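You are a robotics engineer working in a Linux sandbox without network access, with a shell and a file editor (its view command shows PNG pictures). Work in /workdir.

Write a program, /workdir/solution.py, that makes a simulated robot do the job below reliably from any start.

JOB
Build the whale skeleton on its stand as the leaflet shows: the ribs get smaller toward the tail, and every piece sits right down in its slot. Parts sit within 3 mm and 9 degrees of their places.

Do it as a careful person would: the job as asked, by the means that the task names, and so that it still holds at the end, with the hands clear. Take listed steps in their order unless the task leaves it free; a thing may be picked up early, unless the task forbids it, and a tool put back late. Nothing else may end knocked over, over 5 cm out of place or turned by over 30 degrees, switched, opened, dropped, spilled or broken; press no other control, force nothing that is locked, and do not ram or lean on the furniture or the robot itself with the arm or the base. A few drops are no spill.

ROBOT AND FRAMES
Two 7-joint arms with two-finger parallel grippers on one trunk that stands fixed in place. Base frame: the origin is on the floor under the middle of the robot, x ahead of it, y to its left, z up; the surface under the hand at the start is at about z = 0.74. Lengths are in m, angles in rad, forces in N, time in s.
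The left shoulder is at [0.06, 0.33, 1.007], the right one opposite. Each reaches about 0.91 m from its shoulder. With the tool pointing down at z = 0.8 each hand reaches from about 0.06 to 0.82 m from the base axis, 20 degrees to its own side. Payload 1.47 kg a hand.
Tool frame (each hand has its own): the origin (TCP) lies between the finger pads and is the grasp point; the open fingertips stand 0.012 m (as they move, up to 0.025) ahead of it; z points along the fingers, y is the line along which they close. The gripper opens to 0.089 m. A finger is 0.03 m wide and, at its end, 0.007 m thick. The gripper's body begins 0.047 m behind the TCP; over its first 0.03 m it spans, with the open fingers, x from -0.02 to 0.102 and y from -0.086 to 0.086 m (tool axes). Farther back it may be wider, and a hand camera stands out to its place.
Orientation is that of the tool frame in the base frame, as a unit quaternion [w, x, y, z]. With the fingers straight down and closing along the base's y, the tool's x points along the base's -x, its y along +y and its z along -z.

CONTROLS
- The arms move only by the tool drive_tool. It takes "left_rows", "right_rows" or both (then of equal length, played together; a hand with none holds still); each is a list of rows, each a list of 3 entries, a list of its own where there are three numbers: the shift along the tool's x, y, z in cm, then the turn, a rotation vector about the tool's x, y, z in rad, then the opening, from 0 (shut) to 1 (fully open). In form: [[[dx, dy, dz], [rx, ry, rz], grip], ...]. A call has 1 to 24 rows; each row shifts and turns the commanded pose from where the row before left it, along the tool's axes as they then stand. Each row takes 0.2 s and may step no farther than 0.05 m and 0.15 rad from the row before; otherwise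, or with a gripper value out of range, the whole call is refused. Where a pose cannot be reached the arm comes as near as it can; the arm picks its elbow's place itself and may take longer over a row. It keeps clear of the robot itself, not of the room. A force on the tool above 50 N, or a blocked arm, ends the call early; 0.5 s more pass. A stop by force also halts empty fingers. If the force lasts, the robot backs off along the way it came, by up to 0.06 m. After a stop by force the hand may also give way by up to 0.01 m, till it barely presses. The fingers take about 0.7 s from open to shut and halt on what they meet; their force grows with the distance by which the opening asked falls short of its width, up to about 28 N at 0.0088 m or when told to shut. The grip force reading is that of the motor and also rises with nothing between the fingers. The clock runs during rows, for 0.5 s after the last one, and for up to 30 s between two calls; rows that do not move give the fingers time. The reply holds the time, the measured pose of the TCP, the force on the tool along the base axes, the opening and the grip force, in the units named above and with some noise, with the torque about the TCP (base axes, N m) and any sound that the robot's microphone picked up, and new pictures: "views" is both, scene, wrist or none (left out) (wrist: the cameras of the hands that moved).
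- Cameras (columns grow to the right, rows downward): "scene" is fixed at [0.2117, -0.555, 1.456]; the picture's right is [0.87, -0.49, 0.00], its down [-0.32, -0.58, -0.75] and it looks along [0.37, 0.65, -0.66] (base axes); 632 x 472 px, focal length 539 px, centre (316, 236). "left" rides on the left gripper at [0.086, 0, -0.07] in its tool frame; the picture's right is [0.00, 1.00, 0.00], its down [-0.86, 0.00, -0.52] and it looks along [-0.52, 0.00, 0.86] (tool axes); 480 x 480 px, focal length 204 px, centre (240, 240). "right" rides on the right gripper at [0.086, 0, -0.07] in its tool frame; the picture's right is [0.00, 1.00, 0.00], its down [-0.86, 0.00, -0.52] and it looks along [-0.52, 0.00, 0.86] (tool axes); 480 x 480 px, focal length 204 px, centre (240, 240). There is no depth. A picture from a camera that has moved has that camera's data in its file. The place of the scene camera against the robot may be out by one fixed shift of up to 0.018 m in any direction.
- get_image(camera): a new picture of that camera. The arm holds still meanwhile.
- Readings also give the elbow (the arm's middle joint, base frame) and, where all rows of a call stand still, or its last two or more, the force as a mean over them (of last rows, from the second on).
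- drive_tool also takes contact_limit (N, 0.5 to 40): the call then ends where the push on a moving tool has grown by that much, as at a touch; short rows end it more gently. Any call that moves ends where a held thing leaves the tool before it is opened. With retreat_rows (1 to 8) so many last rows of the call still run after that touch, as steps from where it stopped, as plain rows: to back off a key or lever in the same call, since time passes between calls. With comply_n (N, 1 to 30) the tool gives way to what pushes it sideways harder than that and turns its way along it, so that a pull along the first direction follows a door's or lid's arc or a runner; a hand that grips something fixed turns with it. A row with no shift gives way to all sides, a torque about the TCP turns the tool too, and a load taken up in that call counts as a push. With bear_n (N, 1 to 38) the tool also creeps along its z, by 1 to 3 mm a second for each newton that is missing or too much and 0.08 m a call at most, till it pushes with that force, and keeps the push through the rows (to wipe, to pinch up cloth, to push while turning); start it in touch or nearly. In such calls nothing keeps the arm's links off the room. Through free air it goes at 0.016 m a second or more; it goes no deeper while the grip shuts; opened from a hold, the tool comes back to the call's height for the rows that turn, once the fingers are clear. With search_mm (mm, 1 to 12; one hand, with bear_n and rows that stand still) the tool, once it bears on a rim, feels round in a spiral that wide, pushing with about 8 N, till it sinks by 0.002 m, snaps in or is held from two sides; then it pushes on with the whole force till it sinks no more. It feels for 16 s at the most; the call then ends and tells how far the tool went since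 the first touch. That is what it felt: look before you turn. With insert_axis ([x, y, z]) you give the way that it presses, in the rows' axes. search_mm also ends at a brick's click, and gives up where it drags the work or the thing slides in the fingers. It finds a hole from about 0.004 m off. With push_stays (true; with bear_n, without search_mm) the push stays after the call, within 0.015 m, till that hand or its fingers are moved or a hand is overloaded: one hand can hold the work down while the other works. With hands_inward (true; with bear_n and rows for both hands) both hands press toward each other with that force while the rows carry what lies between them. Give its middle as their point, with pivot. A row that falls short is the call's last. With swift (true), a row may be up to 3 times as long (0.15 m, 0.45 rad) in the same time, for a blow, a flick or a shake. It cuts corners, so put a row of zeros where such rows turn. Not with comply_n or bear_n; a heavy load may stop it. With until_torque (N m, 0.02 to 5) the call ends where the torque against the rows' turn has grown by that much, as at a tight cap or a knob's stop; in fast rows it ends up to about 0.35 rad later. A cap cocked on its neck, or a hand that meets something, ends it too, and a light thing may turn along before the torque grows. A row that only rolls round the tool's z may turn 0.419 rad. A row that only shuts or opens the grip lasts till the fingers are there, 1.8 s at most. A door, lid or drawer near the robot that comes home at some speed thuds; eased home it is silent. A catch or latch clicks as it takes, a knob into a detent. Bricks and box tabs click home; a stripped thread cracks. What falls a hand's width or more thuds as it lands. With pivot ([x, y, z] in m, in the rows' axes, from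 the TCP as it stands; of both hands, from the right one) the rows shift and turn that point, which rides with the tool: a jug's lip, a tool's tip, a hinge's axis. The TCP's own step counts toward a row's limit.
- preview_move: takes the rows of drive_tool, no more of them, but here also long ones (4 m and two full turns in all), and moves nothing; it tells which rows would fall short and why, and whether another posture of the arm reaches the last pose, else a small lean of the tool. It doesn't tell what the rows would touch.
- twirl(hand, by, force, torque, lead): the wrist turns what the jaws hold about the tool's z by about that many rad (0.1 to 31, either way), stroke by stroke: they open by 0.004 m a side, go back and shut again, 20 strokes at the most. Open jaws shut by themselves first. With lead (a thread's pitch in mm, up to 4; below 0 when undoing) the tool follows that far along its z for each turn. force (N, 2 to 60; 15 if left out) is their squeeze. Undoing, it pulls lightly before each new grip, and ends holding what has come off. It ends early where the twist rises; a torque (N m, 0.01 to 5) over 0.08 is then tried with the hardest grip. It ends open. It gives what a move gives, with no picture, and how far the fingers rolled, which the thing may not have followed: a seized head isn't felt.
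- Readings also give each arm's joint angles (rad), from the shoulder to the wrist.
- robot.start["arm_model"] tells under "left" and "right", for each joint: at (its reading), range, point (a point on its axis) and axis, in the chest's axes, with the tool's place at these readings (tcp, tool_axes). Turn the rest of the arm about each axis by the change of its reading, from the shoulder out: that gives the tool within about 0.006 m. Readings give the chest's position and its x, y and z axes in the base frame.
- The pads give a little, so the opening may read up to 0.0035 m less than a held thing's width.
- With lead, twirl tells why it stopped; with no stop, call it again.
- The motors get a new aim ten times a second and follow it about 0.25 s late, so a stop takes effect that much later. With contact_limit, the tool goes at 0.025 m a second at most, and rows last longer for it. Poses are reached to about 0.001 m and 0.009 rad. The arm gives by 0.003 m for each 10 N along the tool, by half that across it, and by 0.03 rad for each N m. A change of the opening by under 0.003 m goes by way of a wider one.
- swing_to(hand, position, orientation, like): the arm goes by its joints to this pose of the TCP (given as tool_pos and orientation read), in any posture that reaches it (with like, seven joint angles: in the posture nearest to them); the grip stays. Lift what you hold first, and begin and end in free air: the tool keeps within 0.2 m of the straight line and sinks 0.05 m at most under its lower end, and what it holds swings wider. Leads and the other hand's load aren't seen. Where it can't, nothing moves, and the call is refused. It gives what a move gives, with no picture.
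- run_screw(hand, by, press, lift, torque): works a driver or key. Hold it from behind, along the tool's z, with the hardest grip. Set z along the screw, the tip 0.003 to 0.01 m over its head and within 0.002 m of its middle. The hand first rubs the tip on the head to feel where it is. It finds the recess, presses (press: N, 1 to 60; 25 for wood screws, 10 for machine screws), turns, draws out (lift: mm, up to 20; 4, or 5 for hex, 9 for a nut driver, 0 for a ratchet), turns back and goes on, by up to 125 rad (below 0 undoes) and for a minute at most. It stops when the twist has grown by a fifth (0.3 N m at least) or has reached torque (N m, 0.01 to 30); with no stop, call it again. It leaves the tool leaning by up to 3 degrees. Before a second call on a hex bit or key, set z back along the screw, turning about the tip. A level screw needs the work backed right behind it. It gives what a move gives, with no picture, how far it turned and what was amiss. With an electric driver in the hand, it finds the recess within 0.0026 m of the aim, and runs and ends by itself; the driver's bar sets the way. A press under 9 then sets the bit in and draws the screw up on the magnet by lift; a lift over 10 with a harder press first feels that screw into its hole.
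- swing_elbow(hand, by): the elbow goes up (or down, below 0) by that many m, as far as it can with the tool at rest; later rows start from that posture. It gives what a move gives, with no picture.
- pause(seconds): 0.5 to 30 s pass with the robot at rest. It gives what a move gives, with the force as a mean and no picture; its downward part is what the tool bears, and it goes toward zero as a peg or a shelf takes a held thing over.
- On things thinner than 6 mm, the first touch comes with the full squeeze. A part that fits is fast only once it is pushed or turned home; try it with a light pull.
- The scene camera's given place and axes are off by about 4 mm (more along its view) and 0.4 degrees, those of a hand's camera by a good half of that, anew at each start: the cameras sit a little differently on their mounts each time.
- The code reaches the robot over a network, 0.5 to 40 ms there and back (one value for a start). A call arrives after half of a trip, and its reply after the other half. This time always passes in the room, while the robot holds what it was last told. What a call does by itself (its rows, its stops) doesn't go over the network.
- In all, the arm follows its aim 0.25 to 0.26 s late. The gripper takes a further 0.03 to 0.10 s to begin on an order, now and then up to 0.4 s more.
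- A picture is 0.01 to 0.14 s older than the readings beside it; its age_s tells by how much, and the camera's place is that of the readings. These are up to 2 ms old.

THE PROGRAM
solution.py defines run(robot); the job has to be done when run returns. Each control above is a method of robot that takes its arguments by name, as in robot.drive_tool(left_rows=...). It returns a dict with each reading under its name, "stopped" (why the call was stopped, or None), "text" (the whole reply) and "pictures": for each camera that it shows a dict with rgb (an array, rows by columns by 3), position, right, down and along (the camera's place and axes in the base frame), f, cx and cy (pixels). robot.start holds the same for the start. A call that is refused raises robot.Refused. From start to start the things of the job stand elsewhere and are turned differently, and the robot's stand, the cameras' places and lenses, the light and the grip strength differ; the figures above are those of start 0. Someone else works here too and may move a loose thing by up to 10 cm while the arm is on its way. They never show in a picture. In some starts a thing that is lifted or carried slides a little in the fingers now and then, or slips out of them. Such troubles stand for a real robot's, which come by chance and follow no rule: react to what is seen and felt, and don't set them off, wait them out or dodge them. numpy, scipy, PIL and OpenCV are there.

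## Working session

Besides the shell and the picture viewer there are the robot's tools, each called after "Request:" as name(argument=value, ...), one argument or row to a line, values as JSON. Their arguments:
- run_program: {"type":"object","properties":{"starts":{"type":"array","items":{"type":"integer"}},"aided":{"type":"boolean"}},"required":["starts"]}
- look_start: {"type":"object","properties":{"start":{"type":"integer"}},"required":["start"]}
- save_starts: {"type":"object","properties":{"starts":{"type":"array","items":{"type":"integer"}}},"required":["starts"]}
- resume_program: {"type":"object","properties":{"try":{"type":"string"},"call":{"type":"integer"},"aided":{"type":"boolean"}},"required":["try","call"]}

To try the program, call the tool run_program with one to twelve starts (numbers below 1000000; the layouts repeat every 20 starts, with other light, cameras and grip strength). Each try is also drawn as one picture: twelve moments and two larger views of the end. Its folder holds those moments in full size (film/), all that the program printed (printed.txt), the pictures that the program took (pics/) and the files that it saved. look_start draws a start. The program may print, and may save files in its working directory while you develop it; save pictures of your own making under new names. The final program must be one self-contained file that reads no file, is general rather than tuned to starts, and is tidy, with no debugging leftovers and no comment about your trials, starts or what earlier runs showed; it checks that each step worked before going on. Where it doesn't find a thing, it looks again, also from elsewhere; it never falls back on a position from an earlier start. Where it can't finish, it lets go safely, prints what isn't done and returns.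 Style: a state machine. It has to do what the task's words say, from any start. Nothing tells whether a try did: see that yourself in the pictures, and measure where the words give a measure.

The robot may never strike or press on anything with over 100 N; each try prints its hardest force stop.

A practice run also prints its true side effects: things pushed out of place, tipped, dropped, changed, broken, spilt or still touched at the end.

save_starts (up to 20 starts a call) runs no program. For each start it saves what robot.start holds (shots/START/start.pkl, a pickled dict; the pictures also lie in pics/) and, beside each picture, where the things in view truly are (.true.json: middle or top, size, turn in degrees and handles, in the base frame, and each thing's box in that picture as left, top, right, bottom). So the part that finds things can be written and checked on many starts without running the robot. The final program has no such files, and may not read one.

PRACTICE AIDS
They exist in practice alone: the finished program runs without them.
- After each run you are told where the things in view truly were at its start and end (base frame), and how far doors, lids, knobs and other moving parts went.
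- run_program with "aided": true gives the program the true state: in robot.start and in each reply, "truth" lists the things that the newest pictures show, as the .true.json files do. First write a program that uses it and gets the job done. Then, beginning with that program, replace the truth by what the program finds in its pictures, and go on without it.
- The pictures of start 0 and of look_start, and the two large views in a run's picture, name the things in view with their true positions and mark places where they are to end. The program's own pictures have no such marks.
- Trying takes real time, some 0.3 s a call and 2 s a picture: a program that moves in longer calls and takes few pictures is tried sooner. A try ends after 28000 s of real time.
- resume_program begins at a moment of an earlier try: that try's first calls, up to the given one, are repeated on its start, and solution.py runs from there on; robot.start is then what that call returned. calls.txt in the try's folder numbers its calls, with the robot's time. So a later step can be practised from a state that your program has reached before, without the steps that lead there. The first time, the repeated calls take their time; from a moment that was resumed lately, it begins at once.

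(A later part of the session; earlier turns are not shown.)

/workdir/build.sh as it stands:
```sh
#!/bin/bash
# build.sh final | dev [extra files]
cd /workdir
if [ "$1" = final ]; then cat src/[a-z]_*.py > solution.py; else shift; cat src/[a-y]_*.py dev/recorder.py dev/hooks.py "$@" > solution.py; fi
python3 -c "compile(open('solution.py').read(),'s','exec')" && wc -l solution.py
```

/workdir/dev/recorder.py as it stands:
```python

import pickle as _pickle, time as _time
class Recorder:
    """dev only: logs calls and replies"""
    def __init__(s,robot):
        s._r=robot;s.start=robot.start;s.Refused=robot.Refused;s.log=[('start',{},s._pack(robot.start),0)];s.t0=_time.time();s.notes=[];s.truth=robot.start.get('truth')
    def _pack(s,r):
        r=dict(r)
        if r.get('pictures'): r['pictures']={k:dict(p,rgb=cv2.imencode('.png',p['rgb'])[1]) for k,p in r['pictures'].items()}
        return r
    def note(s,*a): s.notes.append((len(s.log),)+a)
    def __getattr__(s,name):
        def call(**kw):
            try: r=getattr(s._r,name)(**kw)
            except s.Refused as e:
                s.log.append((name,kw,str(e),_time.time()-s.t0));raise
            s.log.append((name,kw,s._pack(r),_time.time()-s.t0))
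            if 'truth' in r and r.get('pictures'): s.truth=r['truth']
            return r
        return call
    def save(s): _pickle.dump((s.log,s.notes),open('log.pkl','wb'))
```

```bash
cd /workdir; sleep 20; cat tmp/m1.txt; ./build.sh dev
```

```text
  survey views [9, 9]
  spine                         left   cost  0.52 lean  15  15 yaw   -90   -90 open 19 tool [ 8.44 24.1   0.  ] t 159
  narrow tail bone in notch 12  left   cost  0.36 lean  15  15 yaw    -0    90 open 26 tool [ -0.    32.43 -12.82] t 516
  jaw                           right  cost  2.24 lean  30  30 yaw    90    90 open 70 tool [ 0.   -5.7  17.22] t 611
  skull                         left   cost  0.28 lean  30  30 yaw   -90   -90 open 68 tool [ 0.   -4.85 14.12] t 650
The whale is built.
start 3 (600, 150) sim 735 calls 374 pics 130 swings 53 near 368 cpu 60
  survey views [9, 9]
  narrow tail bone in notch 12  left   cost  0.36 lean  15  15 yaw    -0    90 open 26 tool [ -0.    32.43 -12.82] t 515
The whale is built.
start 6 (400, 100) sim 733 calls 372 pics 130 swings 52 near 338 cpu 57
  survey views [9, 9]
  small rib in notch 8          left   cost  0.46 lean  15  15 yaw   180    90 open 26 tool [ 0.   36.77  3.39] t 369
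  narrow tail bone in notch 12  left   cost  0.36 lean  15  15 yaw    -0    90 open 26 tool [ -0.    32.43 -12.82] t 518
  jaw                           right  cost -0.36 lean  15  15 yaw   -90   -90 open 70 tool [  0.   -12.52  12.61] t 613
The whale is built.
start 0 (500, 150) sim 736 calls 374 pics 130 swings 53 near 319 cpu 57
1942 solution.py
```

Request:
run_program(
  starts=[3,7,9,10],
  aided=true,
)

```text
start 3: the program ran to its end; ended at 668 s after 399 calls; force stops 0; side effects: none; picture: runs/015_start3/film.png
truly, at the start (base frame, m): stand leg middle [0.69, 0.27, 0.807], turned -90.0 degrees; stand leg middle [0.69, 0.195, 0.807], turned -90.0 degrees; whale spine middle [0.75, 0.115, 0.771], turned -90.0 degrees; flipper piece middle [0.69, 0.02, 0.787], turned -90.0 degrees; large rib middle [0.49, 0.45, 0.797], turned -90.0 degrees; large rib middle [0.57, 0.36, 0.797], turned -90.0 degrees; large rib middle [0.65, 0.45, 0.797], turned -90.0 degrees; medium rib middle [0.57, 0.455, 0.789], turned -90.0 degrees; medium rib middle [0.65, 0.355, 0.789], turned -90.0 degrees; small rib middle [0.49, 0.355, 0.781], turned -90.0 degrees; small rib middle [0.73, 0.41, 0.781], turned -90.0 degrees; wide tail bone middle [0.48, 0.26, 0.772], turned -90.0 degrees; wide tail bone middle [0.48, 0.11, 0.772], turned -90.0 degrees; wide tail bone middle [0.48, 0.035, 0.772], turned -90.0 degrees; narrow tail bone middle [0.48, 0.185, 0.768], turned -90.0 degrees; narrow tail bone middle [0.48, -0.035, 0.768], turned -90.0 degrees
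truly, at the end (base frame, m): stand leg middle [0.585, 0.173, 0.817], turned -180.0 degrees; stand leg middle [0.585, 0.047, 0.817], turned -180.0 degrees; whale spine middle [0.585, 0.115, 0.861], turned -90.0 degrees; flipper piece middle [0.585, 0.2, 0.854], turned -180.0 degrees; large rib middle [0.585, 0.146, 0.855], turned 180.0 degrees; large rib middle [0.585, 0.182, 0.851], turned -180.0 degrees; large rib middle [0.585, 0.164, 0.853], turned 180.0 degrees; medium rib middle [0.585, 0.11, 0.864], turned -180.0 degrees; medium rib middle [0.585, 0.128, 0.863], turned 0.0 degrees; small rib middle [0.585, 0.092, 0.871], turned 0.0 degrees; small rib middle [0.585, 0.074, 0.871], turned 0.0 degrees; wide tail bone middle [0.48, 0.261, 0.772], turned -90.0 degrees; wide tail bone middle [0.48, 0.11, 0.772], turned -90.0 degrees; wide tail bone middle [0.48, 0.035, 0.772], turned -90.0 degrees; narrow tail bone middle [0.48, 0.185, 0.768], turned -90.0 degrees; narrow tail bone middle [0.48, -0.035, 0.768], turned -90.0 degrees
wide tail bone in notch 9, insert: the piece does not go in
wide tail bone in notch 9, insert: the piece does not go in
wide tail bone in notch 9, insert: the piece does not go in
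wide tail bone in notch 9, align: the stand is not where it was
wide tail bone in notch 9, align: the stand is not where it was
Not done: wide tail bone in notch 9, wide tail bone in notch 10, wide tail bone in notch 11, narrow tail bone in notch 12, narrow tail bone in notch 13, fluke, jaw, skull
calls 400 real 950

start 7: the program ran to its end; ended at 663 s after 394 calls; force stops 0; side effects: none; picture: runs/015_start7/film.png
truly, at the start (base frame, m): stand leg middle [0.49, 0.07, 0.807], turned -90.0 degrees; stand leg middle [0.49, -0.005, 0.807], turned -90.0 degrees; whale spine middle [0.55, -0.085, 0.771], turned -90.0 degrees; flipper piece middle [0.49, -0.18, 0.787], turned -90.0 degrees; large rib middle [0.29, 0.25, 0.797], turned -90.0 degrees; large rib middle [0.37, 0.16, 0.797], turned -90.0 degrees; large rib middle [0.45, 0.25, 0.797], turned -90.0 degrees; medium rib middle [0.37, 0.255, 0.789], turned -90.0 degrees; medium rib middle [0.45, 0.155, 0.789], turned -90.0 degrees; small rib middle [0.29, 0.155, 0.781], turned -90.0 degrees; small rib middle [0.53, 0.21, 0.781], turned -90.0 degrees; wide tail bone middle [0.28, 0.06, 0.772], turned -90.0 degrees; wide tail bone middle [0.28, -0.09, 0.772], turned -90.0 degrees; wide tail bone middle [0.28, -0.165, 0.772], turned -90.0 degrees; narrow tail bone middle [0.28, -0.015, 0.768], turned -90.0 degrees; narrow tail bone middle [0.28, -0.235, 0.768], turned -90.0 degrees
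truly, at the end (base frame, m): stand leg middle [0.385, -0.153, 0.817], turned -180.0 degrees; stand leg middle [0.385, -0.027, 0.817], turned -180.0 degrees; whale spine middle [0.385, -0.085, 0.861], turned -90.0 degrees; flipper piece middle [0.385, 0.0, 0.854], turned 180.0 degrees; large rib middle [0.385, -0.054, 0.855], turned 0.0 degrees; large rib middle [0.385, -0.036, 0.853], turned 0.0 degrees; large rib middle [0.385, -0.018, 0.851], turned 180.0 degrees; medium rib middle [0.385, -0.09, 0.864], turned 0.0 degrees; medium rib middle [0.385, -0.072, 0.863], turned 0.0 degrees; small rib middle [0.385, -0.126, 0.871], turned 180.0 degrees; small rib middle [0.385, -0.108, 0.871], turned 0.0 degrees; wide tail bone middle [0.385, -0.144, 0.88], turned 180.0 degrees; wide tail bone middle [0.243, -0.097, 0.751], turned -90.0 degrees; wide tail bone middle [0.28, -0.165, 0.772], turned -90.0 degrees; narrow tail bone middle [0.28, -0.015, 0.768], turned -90.0 degrees; narrow tail bone middle [0.28, -0.235, 0.768], turned -90.0 degrees
wide tail bone in notch 9, examine: the wide tail bone in notch 9 is not in its seat
wide tail bone in notch 9, seek: no missing piece is here
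wide tail bone in notch 9, carry: the arm fell short
wide tail bone in notch 9, carry: the arm fell short
wide tail bone in notch 9, carry: the arm fell short
Not done: wide tail bone in notch 9, wide tail bone in notch 10, wide tail bone in notch 11, narrow tail bone in notch 12, narrow tail bone in notch 13, fluke, jaw, skull
calls 395 real 948

start 9: the program ran to its end; ended at 292 s after 191 calls; force stops 0; side effects: none; picture: runs/015_start9/film.png
truly, at the start (base frame, m): stand leg middle [0.59, 0.12, 0.807], turned -90.0 degrees; stand leg middle [0.59, 0.045, 0.807], turned -90.0 degrees; whale spine middle [0.65, -0.035, 0.771], turned -90.0 degrees; flipper piece middle [0.59, -0.13, 0.787], turned -90.0 degrees; large rib middle [0.39, 0.3, 0.797], turned -90.0 degrees; large rib middle [0.47, 0.21, 0.797], turned -90.0 degrees; large rib middle [0.55, 0.3, 0.797], turned -90.0 degrees; medium rib middle [0.47, 0.305, 0.789], turned -90.0 degrees; medium rib middle [0.55, 0.205, 0.789], turned -90.0 degrees; small rib middle [0.39, 0.205, 0.781], turned -90.0 degrees; small rib middle [0.63, 0.26, 0.781], turned -90.0 degrees; wide tail bone middle [0.38, 0.11, 0.772], turned -90.0 degrees; wide tail bone middle [0.38, -0.04, 0.772], turned -90.0 degrees; wide tail bone middle [0.38, -0.115, 0.772], turned -90.0 degrees; narrow tail bone middle [0.38, 0.035, 0.768], turned -90.0 degrees; narrow tail bone middle [0.38, -0.185, 0.768], turned -90.0 degrees
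truly, at the end (base frame, m): stand leg middle [0.59, 0.12, 0.807], turned -90.0 degrees; stand leg middle [0.59, -0.001, 0.766], turned 90.0 degrees; whale spine middle [0.65, -0.035, 0.771], turned -90.0 degrees; flipper piece middle [0.59, -0.13, 0.787], turned -90.0 degrees; large rib middle [0.39, 0.3, 0.797], turned -90.0 degrees; large rib middle [0.47, 0.21, 0.797], turned -90.0 degrees; large rib middle [0.55, 0.3, 0.797], turned -90.0 degrees; medium rib middle [0.47, 0.305, 0.789], turned -90.0 degrees; medium rib middle [0.55, 0.205, 0.789], turned -90.0 degrees; small rib middle [0.39, 0.205, 0.781], turned -90.0 degrees; small rib middle [0.63, 0.26, 0.781], turned -90.0 degrees; wide tail bone middle [0.38, 0.11, 0.772], turned -90.0 degrees; wide tail bone middle [0.38, -0.04, 0.772], turned -90.0 degrees; wide tail bone middle [0.38, -0.115, 0.772], turned -90.0 degrees; narrow tail bone middle [0.38, 0.035, 0.768], turned -90.0 degrees; narrow tail bone middle [0.38, -0.185, 0.768], turned -90.0 degrees
front leg, insert: the piece does not go in
front leg, insert: the piece does not go in
front leg, insert: the piece does not go in
front leg, insert: the piece does not go in
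front leg, approach: the piece is not where it was
Not done: front leg, rear leg, spine, large rib in notch 2, large rib in notch 3, large rib in notch 4, medium rib in notch 5, medium rib in notch 6, small rib in notch 7, small rib in notch 8, flipper piece in notch 1, wide tail bone in notch 9, wide tail bone in notch 10, wide tail bone in notch 11, narrow tail bone in notch 12, narrow tail bone in notch 13, fluke, jaw, skull
calls 192 real 506

start 10: the program ran to its end; ended at 657 s after 383 calls; force stops 0; side effects: none; picture: runs/015_start10/film.png
truly, at the start (base frame, m): stand leg middle [0.59, 0.22, 0.807], turned -90.0 degrees; stand leg middle [0.59, 0.145, 0.807], turned -90.0 degrees; whale spine middle [0.65, 0.065, 0.771], turned -90.0 degrees; flipper piece middle [0.59, -0.03, 0.787], turned -90.0 degrees; large rib middle [0.39, 0.4, 0.797], turned -90.0 degrees; large rib middle [0.47, 0.31, 0.797], turned -90.0 degrees; large rib middle [0.55, 0.4, 0.797], turned -90.0 degrees; medium rib middle [0.47, 0.405, 0.789], turned -90.0 degrees; medium rib middle [0.55, 0.305, 0.789], turned -90.0 degrees; small rib middle [0.39, 0.305, 0.781], turned -90.0 degrees; small rib middle [0.63, 0.36, 0.781], turned -90.0 degrees; wide tail bone middle [0.38, 0.21, 0.772], turned -90.0 degrees; wide tail bone middle [0.38, 0.06, 0.772], turned -90.0 degrees; wide tail bone middle [0.38, -0.015, 0.772], turned -90.0 degrees; narrow tail bone middle [0.38, 0.135, 0.768], turned -90.0 degrees; narrow tail bone middle [0.38, -0.085, 0.768], turned -90.0 degrees
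truly, at the end (base frame, m): stand leg middle [0.485, 0.123, 0.817], turned 180.0 degrees; whale spine middle [0.485, 0.065, 0.861], turned -90.0 degrees; flipper piece middle [0.485, 0.15, 0.854], turned 0.0 degrees; large rib middle [0.485, 0.096, 0.855], turned -180.0 degrees; large rib middle [0.485, 0.114, 0.853], turned 0.0 degrees; large rib middle [0.485, 0.132, 0.851], turned -180.0 degrees; wide tail bone middle [0.4, 0.211, 0.757], turned -90.0 degrees; wide tail bone middle [0.38, 0.06, 0.772], turned -90.0 degrees; wide tail bone middle [0.38, -0.015, 0.772], turned -90.0 degrees; narrow tail bone middle [0.38, 0.135, 0.768], turned -90.0 degrees; whale skull middle [0.527, -0.229, 0.764], turned -90.0 degrees; tail fin middle [0.415, -0.25, 0.761], turned -90.0 degrees
wide tail bone in notch 9, insert: the piece does not go in
wide tail bone in notch 9, align: the stand is not where it was
wide tail bone in notch 9, align: the stand is not where it was
wide tail bone in notch 9, align: the stand is not where it was
wide tail bone in notch 9, approach: the piece is not where it was
Not done: wide tail bone in notch 9, wide tail bone in notch 10, wide tail bone in notch 11, narrow tail bone in notch 12, narrow tail bone in notch 13, fluke, jaw, skull
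calls 384 real 953
```

```bash
cd /workdir && ls && ls runs | tail -12 && wc -l src/* && for n in 3 7; do echo "== $n"; tail -60 runs/015_start$n/trace.txt; done
```

```text
build.sh
dev
pics
runs
shots
solution.py
src
start0
tmp
013_start3
013_start7
014_start0
014_start1
014_start2
014_start5
014_start6
014_start8
015_start10
015_start3
015_start7
015_start9
   15 src/a_head.py
   68 src/b_geom.py
  254 src/c_kit.py
   50 src/d_hand.py
  178 src/e_arm.py
  261 src/f_plan.py
  122 src/g_view.py
  194 src/h_fit.py
  205 src/i_find.py
   77 src/j_scene.py
  427 src/k_machine.py
    3 src/z_run.py
 1854 total
== 3
      fit follow_stand base       v1 s 0.63 n1569 [-0.34 -0.53  0.01] [0.   0.   0.05]
      fit align        flipper pi v1 s 0.56 n1232 [-0.98  0.26  0.03] [ 0.   -0.   -0.03]
[316 548s] insert 
    [318] ledge 24 ok held-seat [-1.6  -0.19 25.95] -> [-0.6   0.21 15.15] goal-seat [-0.98  0.26]
    [322] ledge 10 MISS held-seat [-0.8   0.31 14.92] -> [ 0.64  0.27 15.21] goal-seat [-0.98  0.26]
    [326] ledge 10 MISS held-seat [-1.14  2.36 17.48] -> [-0.44  1.36 15.28] goal-seat [-0.98  1.91]
    [331] ledge 10 MISS held-seat [-1.34 -1.24 18.38] -> [-1.14 -1.24 15.38] goal-seat [-0.99 -1.39]
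   !! SETBACK the piece does not go in -> align tcp [581.9  47.2 941.2] q [ 24.  25.   5.  87.  -2.  68. 120.]
[332 569s] align 
    pic 333 l [581.9  47.2 941.2] err [-1.57  0.58  0.03] w12.0 | held true-model [ 0.23  0.35 -0.93] tilt 1
      fit see_held     wide tail  v1 s 0.56 n99   [-0.61 -0.15  1.66] [-0.07 -1.42 -0.11]
      fit follow_stand base       v1 s 0.58 n1530 [-0.92  0.22  0.04] [ 0.   -0.    0.14]
      fit align        flipper pi v1 s 0.45 n1176 [-0.91  0.33  0.01] [0.   0.   0.27]
[333 569s] insert 
    [335] ledge 24 MISS held-seat [-1.14  0.64 26.34] -> [-0.64  0.54 23.34] goal-seat [-0.91  0.33]
    [340] ledge 24 MISS held-seat [-3.24  0.54 26.44] -> [-3.14  0.34 23.44] goal-seat [-2.57  0.33]
    [342] ledge 24 MISS held-seat [ 0.16  0.64 26.14] -> [ 0.76  0.14 23.24] goal-seat [0.74 0.34]
   !! SETBACK the piece does not go in -> align tcp [583.1  49.4 942.4] q [ 25.  26.   5.  86.  -3.  69. 120.]
[343 582s] align 
    pic 344 l [583.1  49.4 942.4] err [-1.42  0.7  -0.4 ] w12.0 | held true-model [0.47 0.41 0.59] tilt 2
      fit see_held     wide tail  v1 s 0.52 n100  [-0.42  0.01  0.58] [-0.09  0.62  0.03]
      fit follow_stand base       v1 s 0.40 n1534 [-2.3   0.81  0.01] [ 0.   -0.    0.23]
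      fit align        flipper pi v1 s-0.00 n1174 [-0.16  0.64  0.  ] [ 0.   -0.    0.24]
[344 582s] insert 
    [349] ledge 24 MISS held-seat [-1.09  1.22 26.54] -> [ 0.31 -0.17 23.16] goal-seat [-0.16  0.64]
    [353] ledge 24 MISS held-seat [-1.79  1.32 26.24] -> [-1.99  0.33 23.16] goal-seat [-1.83  0.62]
    [358] ledge 24 MISS held-seat [ 1.81  1.32 26.74] -> [ 1.21  0.63 23.06] goal-seat [1.5  0.65]
   !! SETBACK the piece does not go in -> align tcp [581.5  51.  943.7] q [ 25.  26.   5.  86.  -2.  69. 120.]
[359 600s] align 
    pic 360 l [581.5  51.  943.7] err [-1.53  0.53  0.45] w12.0 | held true-model [0.12 1.41 0.88] tilt 1
      fit see_held     wide tail  v1 s 0.56 n99   [-0.31 -0.09  0.41] [-0.05  0.46 -0.04]
      fit follow_stand base       v1 s 0.02 n1436 [-1.16  1.28  0.  ] [0.   0.   0.34]
   !! SETBACK the stand is not where it was -> put_back tcp [581.5  51.  943.7] q [ 25.  26.   5.  86.  -2.  69. 120.]
[360 600s] put_back 
    pic 363 l [472.1 260.4 822.5] err [-1.04  0.56  0.4 ] w12.0 | held true-model [ 1.16 -0.12  1.59] tilt 1
      fit see_held     wide tail  v1 s 0.75 n105  [-0.46 -0.02  0.36] [0.56 1.83 0.53]
    [368] ledge 10.0 MISS held-seat [-101.99  203.36  -94.78] -> [-101.59  202.87 -101.58] goal-seat [-101.15  202.99]
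    [371] ledge 10.0 MISS held-seat [-101.29  203.36  -95.18] -> [-100.59  203.06 -101.68] goal-seat [-100.6   202.99]
    [373] ledge 10.0 ok held-seat [-102.19  203.27  -95.08] -> [-102.21  203.66 -109.67] goal-seat [-101.7   202.99]
[375 624s] choose 
[375 624s] approach wide tail bone in notch 9
      left cost 0.61 lean 15 15 yaw 0 90 w 12 open 26 tool [ -0.    32.7  -11.82] at [479.52 260.34 768.82]
    pic 377 l [384.5 260.6 869.8] err [-0.79  0.63  0.06] w26.2
    pic 379 l [453.6 260.2 844.8] err [-1.68  0.11  0.55] w26.2
      fit approach     wide tail  v2 s 0.83 n128  [0.24 0.42 0.01] [-0.08 -0.31  0.05]
[379 632s] grip 
[382 638s] lift 
    pic 384 l [464.7 261.  815.4] err [-2.2  0.3 -0.2] w12.1 | held true-model [ 0.45 -0.1   0.1 ] tilt 0
      fit see_held     wide tail  v1 s 0.70 n88   [-0.08 -0.02  0.48] [-0.03 -0.02  0.03]
[384 639s] carry 
[386 646s] align 
    pic 387 l [580.7  45.3 939.2] err [-0.56  0.86 -0.6 ] w12.1 | held true-model [-0.56 -0.3   0.75] tilt 0
      fit see_held     wide tail  v1 s 0.48 n91   [-0.03  0.01  0.19] [-0.01 -0.04  0.01]
      fit follow_stand base       v1 s 0.10 n1413 [-1.2   1.75  0.  ] [0.   0.   0.45]
   !! SETBACK the stand is not where it was -> find_stand tcp [580.7  45.3 939.2] q [ 23.  34.  15.  75. -20.  82. 131.]
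[387 646s] give_up 
[387 646s] put_back 
    pic 390 l [465.1 260.6 817.5] err [-1.72 -0.07 -0.77] w12.1 | held true-model [0.16 0.27 0.77] tilt 0
      fit see_held     wide tail  v1 s 0.66 n78   [ 0.18 -0.27 -0.33] [-0.2  -0.13 -0.18]
    [394] ledge 10.0 ok held-seat [-101.73  204.07  -94.9 ] -> [-101.73  203.79 -107.9 ] goal-seat [-101.42  203.41]
== 7
      right cost 0.46 lean 15 15 yaw 180 90 w 12 open 26 tool [-0.   36.84 -3.64] at [280.33  60.22 768.64]
    pic 326 r [271.5  59.9 847.2] err [ 0.47 -0.02 -0.84] w25.9
      fit approach     wide tail  v1 s 0.88 n74   [-0.56 -0.01 -0.08] [-0.09 -0.    0.25]
[326 544s] grip 
[329 550s] lift 
    pic 331 r [284.5  60.7 819.2] err [0.8  0.59 0.1 ] w11.8 | held true-model [0.44 0.1  0.09] tilt 0
      fit see_held     wide tail  v1 s 0.65 n120  [-0.42 -0.02  0.04] [ 0.08 -0.18 -0.15]
[331 551s] carry 
[333 558s] align 
    pic 334 r [ 386.1 -147.3  943.3] err [ 1.34 -0.08 -0.25] w11.8 | held true-model [-0.05 -0.25 -0.07] tilt 0
      fit see_held     wide tail  v1 s 0.56 n119  [-0.05  0.02 -0.05] [0. 0. 0.]
      fit follow_stand base       v1 s 0.62 n1332 [ 0.12 -0.12  0.06] [ 0.   -0.    0.09]
      fit align        flipper pi v1 s 0.41 n1037 [ 0.14 -0.51  0.05] [ 0.   -0.   -0.03]
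[334 558s] insert 
    [336] ledge 24 ok held-seat [ 0.15 -0.1  26.75] -> [-0.35 -0.5  12.35] goal-seat [ 0.14 -0.51]
    [338] ledge 10 ok held-seat [-0.33 -0.2  13.85] -> [-0.45 -0.2   2.15] goal-seat [ 0.14 -0.51]
[340 569s] verify 
    pic 341 r [ 384.8 -146.7  959.1] err [-0.55  1.32 -0.39] w18.2
      fit follow_stand base       v1 s 0.50 n1368 [ 0.29 -0.81  0.05] [ 0.   -0.   -0.05]
      fit fit_seated   wide tail  v1 s 0.17 n77   [ 0.33 -0.17  1.85] [ 0.01  0.18 -0.04]
[341 569s] examine 
    pic 343 r [ 376.4 -128.7  996. ] err [ 0.63 -0.41 -0.1 ] w18.2
    pic 346 r [ 366.6 -145.1  995.5] err [ 0.24 -0.52 -0.6 ] w18.2
    pic 349 r [ 375.6 -161.1  996.3] err [-0.17 -0.23  0.2 ] w18.2
      fit follow_stand base       v3 s 0.41 n3874 [2.02 1.53 0.06] [0.   0.   0.15]
      fit fit_seated   wide tail  v3 s 0.03 n136  [ 0.94 -0.89  2.11] [-0.32 -0.26  0.87]
      fit fit_seated   wide tail  v3 s-0.12 n209  [ 4.4  -2.1  59.11] [-0.44  0.93 -0.71]
   !! SETBACK the wide tail bone in notch 9 is not in its seat -> seek tcp [ 375.6 -161.1  996.3] q [ 22. -33.   1. 145.  11.  56. 138.]
[349 582s] seek 
    pic 352 r [ 384.5 -108.7  959.1] err [-1.06 -0.66  0.31] w18.2
    pic 356 r [ 344.9 -116.6  934.6] err [-0.42 -0.38  0.46] w18.2
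    pic 360 r [ 343.  -164.6  935.2] err [-0.03  1.3   1.06] w18.2
    pic 364 r [ 386.5 -191.   932.7] err [ 1.59  1.73 -1.44] w18.2
    pic 368 r [ 428.9 -170.6  933.4] err [-0.18 -0.73 -0.74] w18.2
    pic 372 r [ 432.1 -118.5  932.5] err [ 0.73  1.69 -1.64] w18.2
      fit find_piece   wide tail  v3 s 0.25 n163  [ 0.73  1.26 -4.8 ] [  9.57 -12.98 -15.01] at [ 378.43 -137.08  885.69]
      fit find_piece   wide tail  v3 s 0.16 n199  [-1.58  7.62 -6.97] [-8.78  8.92  0.41] at [ 388.1  -140.02  897.1 ]
      fit find_piece   wide tail  v4 s 0.17 n215  [-2.45  3.96 -1.16] [-2.09 10.24 -1.5 ] at [ 389.27 -138.23  904.64]
      fit find_piece   wide tail  v3 s 0.13 n193  [ 1.8   3.41 -1.11] [ 1.09 -4.68  3.51] at [ 388.89 -143.9   893.08]
   !! SETBACK no missing piece is here -> choose tcp [ 432.1 -118.5  932.5] q [ 30.  -6.   0. 129.   0.  56.  15.]
[372 615s] choose 
[372 615s] approach wide tail bone in notch 9
      right cost 0.42 lean 0 6 yaw 180 90 w 12 open 26 tool [-0.   35.55 -8.  ] at [280.15 -89.87 768.83]
    pic 376 r [288.3 -90.5 848.3] err [-0.33 -0.4  -0.3 ] w25.9
      fit approach     wide tail  v1 s 0.76 n70   [-0.03 -0.1  -0.04] [-0.03 -0.17 -0.  ]
[376 628s] grip 
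[379 633s] lift 
    pic 381 r [289.8 -90.4 818.4] err [ 1.   -0.34  0.1 ] w11.9 | held true-model [-0.1   0.37 -0.17] tilt 1
      fit see_held     wide tail  v1 s 0.69 n106  [-0.04 -0.04 -0.28] [ 0.17  0.22 -0.16]
[381 634s] carry 
   !! SETBACK the arm fell short -> blocked tcp [ 390.4 -150.   951.8] q [ 25. -17.   3. 138.   1.  59. -62.]
[383 642s] blocked 
[384 642s] carry 
   !! SETBACK the arm fell short -> blocked tcp [ 388.9 -150.1  949.3] q [ 25. -17.   3. 138.   1.  59. -62.]
[385 644s] blocked 
[386 645s] carry 
   !! SETBACK the arm fell short -> blocked tcp [ 389.5 -151.5  948.8] q [ 25. -17.   3. 138.   1.  59. -62.]
[387 646s] give_up 
[387 646s] put_back 
   !! SETBACK the arm fell short -> blocked tcp [280.4 -96.5 819.7] q [  47.  -12.    0.  157.    0.   36. -133.]
```

```bash
cd /workdir && cat src/k_machine.py
```

```text
# ---------------------------------------------------------------- the state machine

TOUCH = 4.0  # N
POISE = 2.5  # over a ledge, where a piece is lined up


class Builder:
    """Each state is a method that returns the name of the next state, or raises a Setback that names it."""

    SETBACKS_A_STEP = 20

    def __init__(self, robot):
        self.arms = [Arm(robot, side) for side in ('left', 'right')]
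        self.arm = self.arms[0]  # the one at work; the other is at home
        self.steps = leaflet_steps()
        self.setbacks = collections.Counter()
        self.scene = self.step = self.grasp = None
        self.overviews = []
        self.places = []         # where to look next for a missing piece
        self.stand_known = True
        self.misses = 0          # how often the piece in the hand has not gone in
        self.presses = 0         # how often in a row the spine has not been level

    def run(self, state='overview'):
        while state != 'end':
            try:
                state = getattr(self, state)()
            except Setback as setback:
                print(f'{self.step.name if self.step else "start"}, {state}: {setback}')
                self.setbacks[self.step] += 1
                state = setback.state if self.setbacks[self.step] <= self.SETBACKS_A_STEP else 'give_up'

    # ---- helpers

    def go(self, goal):
        if not travel(self.scene.space(), self.arm, goal):
            raise Blocked('there is no free way')

    def send_home(self, arm):
        if max(apart(arm.pose, arm.home)) < 20:
            return
        if not (travel(self.scene.space(), arm, arm.home) if self.scene else arm.swing(arm.home)):
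            self.arm = arm
            raise Blocked('there is no way home')

    def use(self, arm):
        self.send_home(self.arms[1 - self.arms.index(arm)])
        self.arm = arm

    def look_round(self, target, bearings, radius, height):
        """Views of a point from a circle over it; bearing 0 is on the robot's side."""
        if not self.arm.grasp:
            self.use(min(self.arms, key=lambda arm: np.linalg.norm((arm.chain.shoulder - target)[:2]) - 70 * (arm is self.arm)))
        eyes = [target + transform(turn('z', bearing), np.array([-radius, 0, height])) for bearing in bearings]
        return [view for eye in eyes for view in look_from(self.scene.space(), self.arm, eye, target)]

    def held(self):
        return Piece(self.grasp.piece.kind, self.arm.pose @ invert(self.grasp.tool))

    def see_held(self, view, shifts, turns):
        """Finds how the piece sits in the fingers. Tells whether the view shows it."""
        leeway = Leeway(view.tool @ shift(z=fingertip(self.grasp.width) - 6), shifts, turns)
        fit = Fit([view], [self.held()], leeway, self.scene.things())
        if fit.score > 0.25:
            self.grasp.tool = invert(fit.pose) @ view.tool
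        return fit.score > 0.25

    def forget(self, piece, reason):
        self.scene.pieces.remove(piece)
        self.places = [np.append(piece.middle[:2], self.scene.mat.pose[2, 3])]
        raise Setback('seek', reason)

    def let_go(self, pose, step=None):
        """Opens the fingers a little and rises clear; the piece is taken to be at the pose."""
        arm, piece = self.arm, self.grasp.piece
        arm.grasp = None
        piece.pose, piece.step = pose, step
        self.scene.pieces.insert(0, piece)
        arm.set_opening(self.grasp.width + EASE)
        arm.follow([raised(arm.aim, 50)], 5)

    def seat(self):
        """Where the held piece is to sit, turned the way that it is held."""
        seats = [self.scene.base.pose @ self.step.seat @ twin for twin in self.step.kind.twins]
        return min(seats, key=lambda seat: apart(seat, self.grasp.goal)[1])

    def height(self):
        """How far the held piece is over its goal."""
        return self.arm.pose[2, 3] - self.grasp.put[2, 3]

    def thread(self, ledges, end, pass_ledge):
        """Lowers the held piece past the ledges, to a height over its goal, and tells whether it got there.

        Where the piece catches, it is tried again a little beside.
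        """
        grasp = self.grasp
        for ledge, low in zip(ledges, [ledge.height + POISE for ledge in ledges[1:]] + [end]):
            goal, high = grasp.goal, ledge.height + POISE
            for beside in ledge.tries:
                grasp.goal = goal @ beside
                self.arm.settle(raised(grasp.put, high), grasp.origin, contact_limit=TOUCH)
                if pass_ledge(ledge.height, low):
                    break
                high = max(high, self.height() + POISE)
            else:
                self.arm.follow([raised(grasp.put, ledges[0].height + ABOVE)], 3)
                return False
        return True

    def pass_by_touch(self, ledge, low):
        """Over firm ground, a piece that catches is felt."""
        return not self.arm.steer(raised(self.grasp.put, low), self.grasp.origin, contact_limit=TOUCH) or self.height() < ledge - 5

    def pass_by_sight(self, ledge, low):
        """Beyond the legs, a piece that catches tips the whale: it goes down just a little, and the camera tells."""
        arm, grasp = self.arm, self.grasp
        if self.step.kind in FLAT_KINDS:
            pivot, rows = frame(grasp.goal[:3, 3], self.scene.base.pose[:3, :3]), np.arange(1, 23)
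            sway = np.clip((22 - rows) / 3, 0, 1) * np.array([2 * np.sin(rows * np.pi / 4), 0.8 * np.sin(rows * np.pi / 5)])
            touched = arm.follow([pivot @ shift(aside, 0, height) @ turn('z', yaw) @ invert(pivot) @ grasp.put
                                  for aside, yaw, height in zip(*sway, np.linspace(ledge + 1.5, ledge - 4, 22))], contact_limit=TOUCH)
        else:
            touched = arm.steer(raised(grasp.put, ledge - 4), grasp.origin, contact_limit=TOUCH)
        return not touched and self.scene.dip([arm.look()], self.step.overhang, [self.held()]) < 1.1

    def left_to_do(self):
        done = [piece.step for piece in self.scene.pieces] if self.scene else []
        return [step for step in self.steps if step not in done]

    # ---- finding the kit

    def overview(self):
        """Finds the mat and the base from high up; each time it comes here, it looks from other places."""
        x, y = np.array([400, 120]) + bool(self.overviews) * RANDOM.uniform((-100, -150), (120, 300))
        for arm in self.arms:
            self.use(arm)
            if arm.swing(pointing_down((x, arm.sign * y, 1120), arm.sign * 90)):
                self.overviews.append(arm.look())
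                if arm.mat_tone is None:
                    arm.mat_tone = find_mat_tone(self.overviews[-1])
        mat = all(arm.mat_tone is not None for arm in self.arms) and find_mat(self.overviews, TABLE_HEIGHT)
        base = mat and find_base(self.overviews, mat)
        if not base:
            raise Setback('overview', 'the mat and the base are not in sight')
        self.scene = Scene(mat, base)
        return 'survey'

    def survey(self):
        """Looks the mat over with both hands, learns how their cameras sit, and finds the pieces."""
        scene, views = self.scene, []
        width, length = scene.mat.half_size
        for arm in self.arms[::-1]:
            self.use(arm)
            for x, y, z, pitch in ((0, -90, 215, 0), (70, 0, 215, 0), (-10, 0, 235, 25), (0, 90, 215, 0), (-30, 190, 200, -25)):
                views += look_from(scene.space(), arm, scene.on_base(x, arm.sign * y, z), scene.on_base(0, 0, 0), (pitch,))
            for x, y in ((-0.9, 0.26), (-0.9, 0.76), (0.9, 0.76), (0.9, 0.26)):
                y *= arm.sign * length
                views += look_from(scene.space(), arm, scene.on_mat(x * width, y, 250), scene.on_mat(0, y, 0))
        if calibrate(views, self.arms, scene.base) < 0.6:
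            raise Setback('overview', 'the views do not agree on the base')
        scene.mat = find_mat(views + self.overviews, scene.base.pose[2, 3] - BASE_HEIGHT) or scene.mat
        scene.take_stock(views, [step.kind for step in self.steps])
        self.overviews = []
        return 'choose'

    def seek(self):
        """Looks for the missing pieces at the next place: first where one was last, then all over the mat."""
        scene = self.scene
        self.places = self.places or [scene.on_mat(0, y * scene.mat.half_size[1], 0) for y in (0, 0.6, -0.6)]
        centre, phase = self.places.pop(0), RANDOM.uniform(-25, 25)
        views = self.look_round(centre, phase + np.arange(-120, 240, 60), 135, 255)
        missing = (collections.Counter(step.kind for step in self.steps)
                   - collections.Counter(piece.kind for piece in scene.pieces))
        for kind in sorted(missing, key=lambda kind: -kind.radius):
            piece = scene.search(views, centre, kind)
            if piece:
                scene.pieces.insert(0, piece)
                close = self.look_round(piece.middle, phase + np.array([-90, 0, 90, 180]), 80, 160)
                fit = fit_loose(close + views, piece, (1.5, 1.5, 1.5), np.full(3, 120 / kind.radius), scene.things())
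                if fit.score > 0.45:
                    piece.pose = fit.pose
                    self.places = []
                    return 'choose'
                scene.pieces.remove(piece)
        raise Setback('choose', 'no missing piece is here')

    def find_stand(self):
        """Measures anew where the stand is and whether the spine lies level on it."""
        scene = self.scene
        middle = scene.on_base(0, 0, 40)
        views = self.look_round(middle, (-35, 35), 150, 200)
        if not scene.follow_stand(views, middle, 2.5):
            views += self.look_round(middle, RANDOM.uniform(-20, 20) + np.array([100, 180, 260]), 130, 240)
            base = find_base(views, scene.mat)
            if not base:
                raise Setback('find_stand', 'the base is not in sight')
            turned = base.pose[:3, 1] @ scene.base.pose[:3, 1] < 0
            scene.move_stand(base.pose @ turn('z', 180 * turned) @ invert(scene.base.pose))
            scene.follow_stand(views, base.middle, 1.5)
        self.stand_known = True
        if self.arm.grasp:
            return 'carry'
        self.check_level(views, 1.2)
        return 'choose'

    def check_level(self, views, tolerance):
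        if self.scene.whale() and max(self.scene.dip(views, end) for end in (1, -1)) > tolerance:
            self.presses += 1
            raise Setback('press_spine' if self.presses < 4 else 'give_up', 'the spine is not level')
        self.presses = 0

    # ---- setting one piece

    def choose(self):
        """Picks the leaflet's next step, a piece for it, an arm and a grasp."""
        if not self.stand_known:
            return 'find_stand'
        self.step = step = next(iter(self.left_to_do()), None)
        if not step:
            return 'inspect'
        pieces = [piece for piece in self.scene.pieces if piece.kind is step.kind and not piece.step]
        if not pieces:
            return 'seek'
        goals = [self.scene.base.pose @ step.seat @ twin for twin in step.kind.twins]
        for piece in pieces:
            space = self.scene.space(piece)
            grasps = list_grasps(space, piece, goals)
            for grasp in grasps:
                camera_inward = -step.overhang * grasp.put[:3, 0] @ self.scene.base.pose[:3, 1]
                grasp.cost += RANDOM.exponential(0.1 * self.setbacks[step]) - (0.8 if step.kind in FLAT_KINDS else 0.1) * camera_inward
            self.grasp = choose_grasp(space, self.arms, grasps)
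            if self.grasp:
                self.misses = 0
                return 'approach'
        raise Setback('give_up', 'no grasp brings the piece to its place')

    def approach(self):
        """Brings the hand over the piece and looks whether it is still there."""
        grasp, piece = self.grasp, self.grasp.piece
        self.use(grasp.arm)
        self.arm.opening = grasp.opening
        hover, views = grasp.take @ shift(z=-HOVER), []
        face = piece.pose[:3, 2] * np.sign(piece.pose[:3, 2] @ (self.arm.chain.shoulder - piece.middle))
        if abs(unit(transform(hover, CAMERA[:3, 3]) - piece.middle) @ face) < 0.25:
            if any(travel(self.scene.space(), self.arm, frame(side * face + 25 * UP) @ hover) for side in (70, -70)):
                views.append(self.arm.look())
        self.go(hover)
        views.append(self.arm.look())
        fit = Fit(views, [piece], Leeway(frame(piece.middle), (0.8, 0.8, 0.3), (0.5, 0.5, 0.8)), self.scene.things())
        if fit.score < 0.35:
            self.forget(piece, 'the piece is not where it was')
        piece.pose = fit.pose
        return 'grip'

    def grip(self):
        arm, grasp = self.arm, self.grasp
        take = grasp.take
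        if not arm.follow([take @ shift(z=5 - HOVER), take @ shift(z=-4)], 5, contact_limit=TOUCH):
            arm.steer(take, contact_limit=TOUCH)
        if offset(take, arm.pose)[2] > -2:
            arm.set_opening(0)
            if abs(arm.width - grasp.width) < 3:
                # The fingers centre the piece and turn it square; the rest of the hand's error stays in the grasp.
                grasp.tool = nudged(grasp.tool, offset(take, arm.pose) * [1, 0, 1, 0, 1, 0])
                self.scene.pieces.remove(grasp.piece)
                arm.grasp = grasp
                return 'lift'
            arm.set_opening(grasp.opening)
        arm.follow([take @ shift(z=-HOVER)], 6)
        self.forget(grasp.piece, 'the fingers did not get the piece')

    def lift(self):
        lifted = self.grasp.lifted(self.scene.space())
        self.arm.follow([raised(self.arm.aim, 30) if lifted is None else lifted], 5)
        view = self.arm.look()
        if not (self.see_held(view, (0.5, 0.2, 2.5), (0.3, 0.6, 0.4)) or self.see_held(view, (2, 0.7, 4), (3, 8, 3))):
            raise Setback('put_back', 'the piece is not in the fingers as it should be')
        return 'carry'

    def carry(self):
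        self.grasp.goal = self.seat()
        self.go(raised(self.grasp.put, self.step.kind.depth + ABOVE))
        return 'align'

    def align(self):
        """Measures the piece in the fingers and its seat in one picture."""
        scene, grasp = self.scene, self.grasp
        view = self.arm.look()
        seen = not self.misses and self.see_held(view, (0.2, 0.15, 2.5), (0.1, 0.2, 0.1))
        if not (seen or self.see_held(view, (1, 0.4, 4), (1, 4, 1))):
            raise Setback('put_back', 'the piece is not in the fingers as it should be')
        if not scene.follow_stand([view], grasp.goal[:3, 3], 0.7, [self.held()]):
            self.misses += 1
            raise Setback('find_stand' if self.misses < 4 else 'put_back', 'the stand is not where it was')
        grasp.goal = self.seat()
        if self.step.on_spine:
            fit = scene.fit([view], scene.whale(), grasp.goal[:3, 3], (0.5, 0.3, 0.05), (0, 0, 0.25), [self.held()])
            grasp.goal = fit.motion @ grasp.goal
        return 'insert'

    def insert(self):
        """Lowers the piece into its seat and lets it go. What rests on the spine falls the last bit, so as not to tip it."""
        grasp, step = self.grasp, self.step
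        end = DROP if step.on_spine else -3
        if not self.thread(step.kind.ledges, end, self.pass_by_sight if step.overhang else self.pass_by_touch):
            self.misses += 1
            self.stand_known = self.misses < 4
            raise Setback('align' if self.stand_known else 'put_back', 'the piece does not go in')
        if step.overhang:
            self.arm.steer(raised(grasp.put, end), grasp.origin, contact_limit=TOUCH)
        self.let_go(self.scene.base.pose @ step.seat, step)
        return 'verify'

    def verify(self):
        """Looks, from just over it, whether the piece sits in its seat."""
        piece, view = self.grasp.piece, self.arm.look()
        self.scene.follow_stand([view], piece.middle, 2.0 if piece.kind is LEG else 0.5)
        self.stand_known = self.step.on_spine
        fit = self.scene.fit_seated([view], piece)
        return 'choose' if fit.score > 0.25 and fit.deviation[2] < 3.5 else 'examine'

    def examine(self):
        """Looks at a doubtful piece from several sides."""
        piece = self.grasp.piece
        views = self.look_round(piece.pose[:3, 3] + 20 * UP, (-60, 0, 60), 120, 150)
        self.scene.follow_stand(views, piece.middle, 1.5)
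        self.judge(views, piece)
        return 'choose'

    def judge(self, views, piece):
        """Raises a Setback unless the views show the piece in its seat."""
        fit = max((self.scene.fit_seated(views, piece, slack) for slack in (1, 4)), key=lambda fit: fit.score)
        if fit.score < 0.25:
            self.forget(piece, f'the {piece.step.name} is not in its seat')
        distance, degrees = apart(piece.pose, fit.pose)
        if distance > 2.5 or degrees > 7:
            name, piece.pose, piece.step = piece.step.name, fit.pose, None
            self.scene.pieces.sort(key=lambda other: other is not piece)
            raise Setback('choose', f'the {name} is {distance:.0f} mm and {degrees:.0f} degrees off')

    # ---- troubles

    def dropped(self):
        """The piece has left the fingers: it may have fallen into its seat, or else it has to be found."""
        arm, grasp = self.arm, self.grasp
        if apart(arm.pose, grasp.put)[0] < grasp.piece.kind.depth + ABOVE + 5:
            self.let_go(self.scene.base.pose @ self.step.seat, self.step)
            return 'examine'
        arm.grasp = None
        self.places = [np.append(arm.pose[:2, 3], self.scene.mat.pose[2, 3])]
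        arm.set_opening(grasp.width + EASE)
        arm.follow([raised(arm.aim, 30)], 8)
        return 'seek'

    def blocked(self):
        """The arm did not get where it was sent: it frees itself and lifts its elbow, and the way is planned anew."""
        arm = self.arm
        if self.scene and not self.scene.space().fits(arm.aim, hand_boxes(arm.width), MARGIN, arm.grasp and arm.grasp.held()):
            with contextlib.suppress(Blocked):
                arm.follow([raised(arm.aim, 25)], 5, contact_limit=10)
        arm.raise_elbow()
        if not self.scene or self.scene.unseen:
            return 'survey' if self.scene else 'overview'
        self.misses += 1
        if arm.grasp:
            return 'carry' if self.misses < 4 else 'put_back'
        return 'choose'

    def put_back(self):
        """Sets the piece down where it was taken."""
        grasp = self.grasp
        grasp.goal = grasp.piece.pose
        self.go(raised(grasp.put, RAIL_HEIGHT + ABOVE))
        self.see_held(self.arm.look(), (2, 0.7, 4), (3, 8, 3))
        if not self.thread([Ledge(RAIL_HEIGHT, 'z', 0.5)], -3, self.pass_by_touch):
            self.arm.follow([raised(grasp.put, -3)], 2, contact_limit=TOUCH)
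        self.let_go(grasp.goal)
        return 'choose'

    def press_spine(self):
        """Presses the whale down with shut fingers, just inside each leg."""
        scene, arm = self.scene, self.arm
        points = np.vstack([piece.surface for piece in scene.whale()])
        arm.opening = 0
        for end in (1, -1):
            place = scene.on_base(0, end * 45, 0)
            place[2] = points[np.linalg.norm((points - place)[:, :2], axis=1) < 12, 2].max() + fingertip(0)
            press = pointing_down(place, np.degrees(np.arctan2(*-scene.base.pose[1::-1, 0])))
            self.go(raised(press, 25))
            arm.follow([raised(press, -3)], 2, contact_limit=5)
            arm.follow([raised(press, 40)], 8)
        self.stand_known = False
        return 'choose'

    # ---- the end

    def inspect(self):
        """Looks the whole whale over from both sides."""
        scene, views = self.scene, []
        for along, bearings in ((-110, (-20, 70, 160)), (0, (0, 180)), (110, (20, -70, -160))):
            views += self.look_round(scene.on_base(0, along, 100), bearings, 115, 150)
        scene.follow_stand(views, scene.on_base(0, 0, 40), 1.0)
        self.check_level(views, 0.8)
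        for piece in [piece for piece in scene.pieces if piece.step.on_spine]:
            self.judge(views, piece)
        for arm in self.arms:
            self.send_home(arm)
        print('The whale is built.')
        return 'end'

    def give_up(self):
        """Sets down what is held, clears the hands away and tells what is left."""
        def lower_and_open():
            self.arm.follow([raised(self.arm.aim, self.scene.mat.pose[2, 3] - self.arm.aim[2, 3])], 4, contact_limit=2)
            self.let_go(self.held().pose)

        for action in (self.put_back, lower_and_open):
            if self.arm.grasp:
                with contextlib.suppress(Setback):
                    action()
        for arm in self.arms:
            with contextlib.suppress(Setback):
                self.send_home(arm)
        print('Not done:', ', '.join(step.name for step in self.left_to_do()) or 'the last check of the whale')
        return 'end'
```

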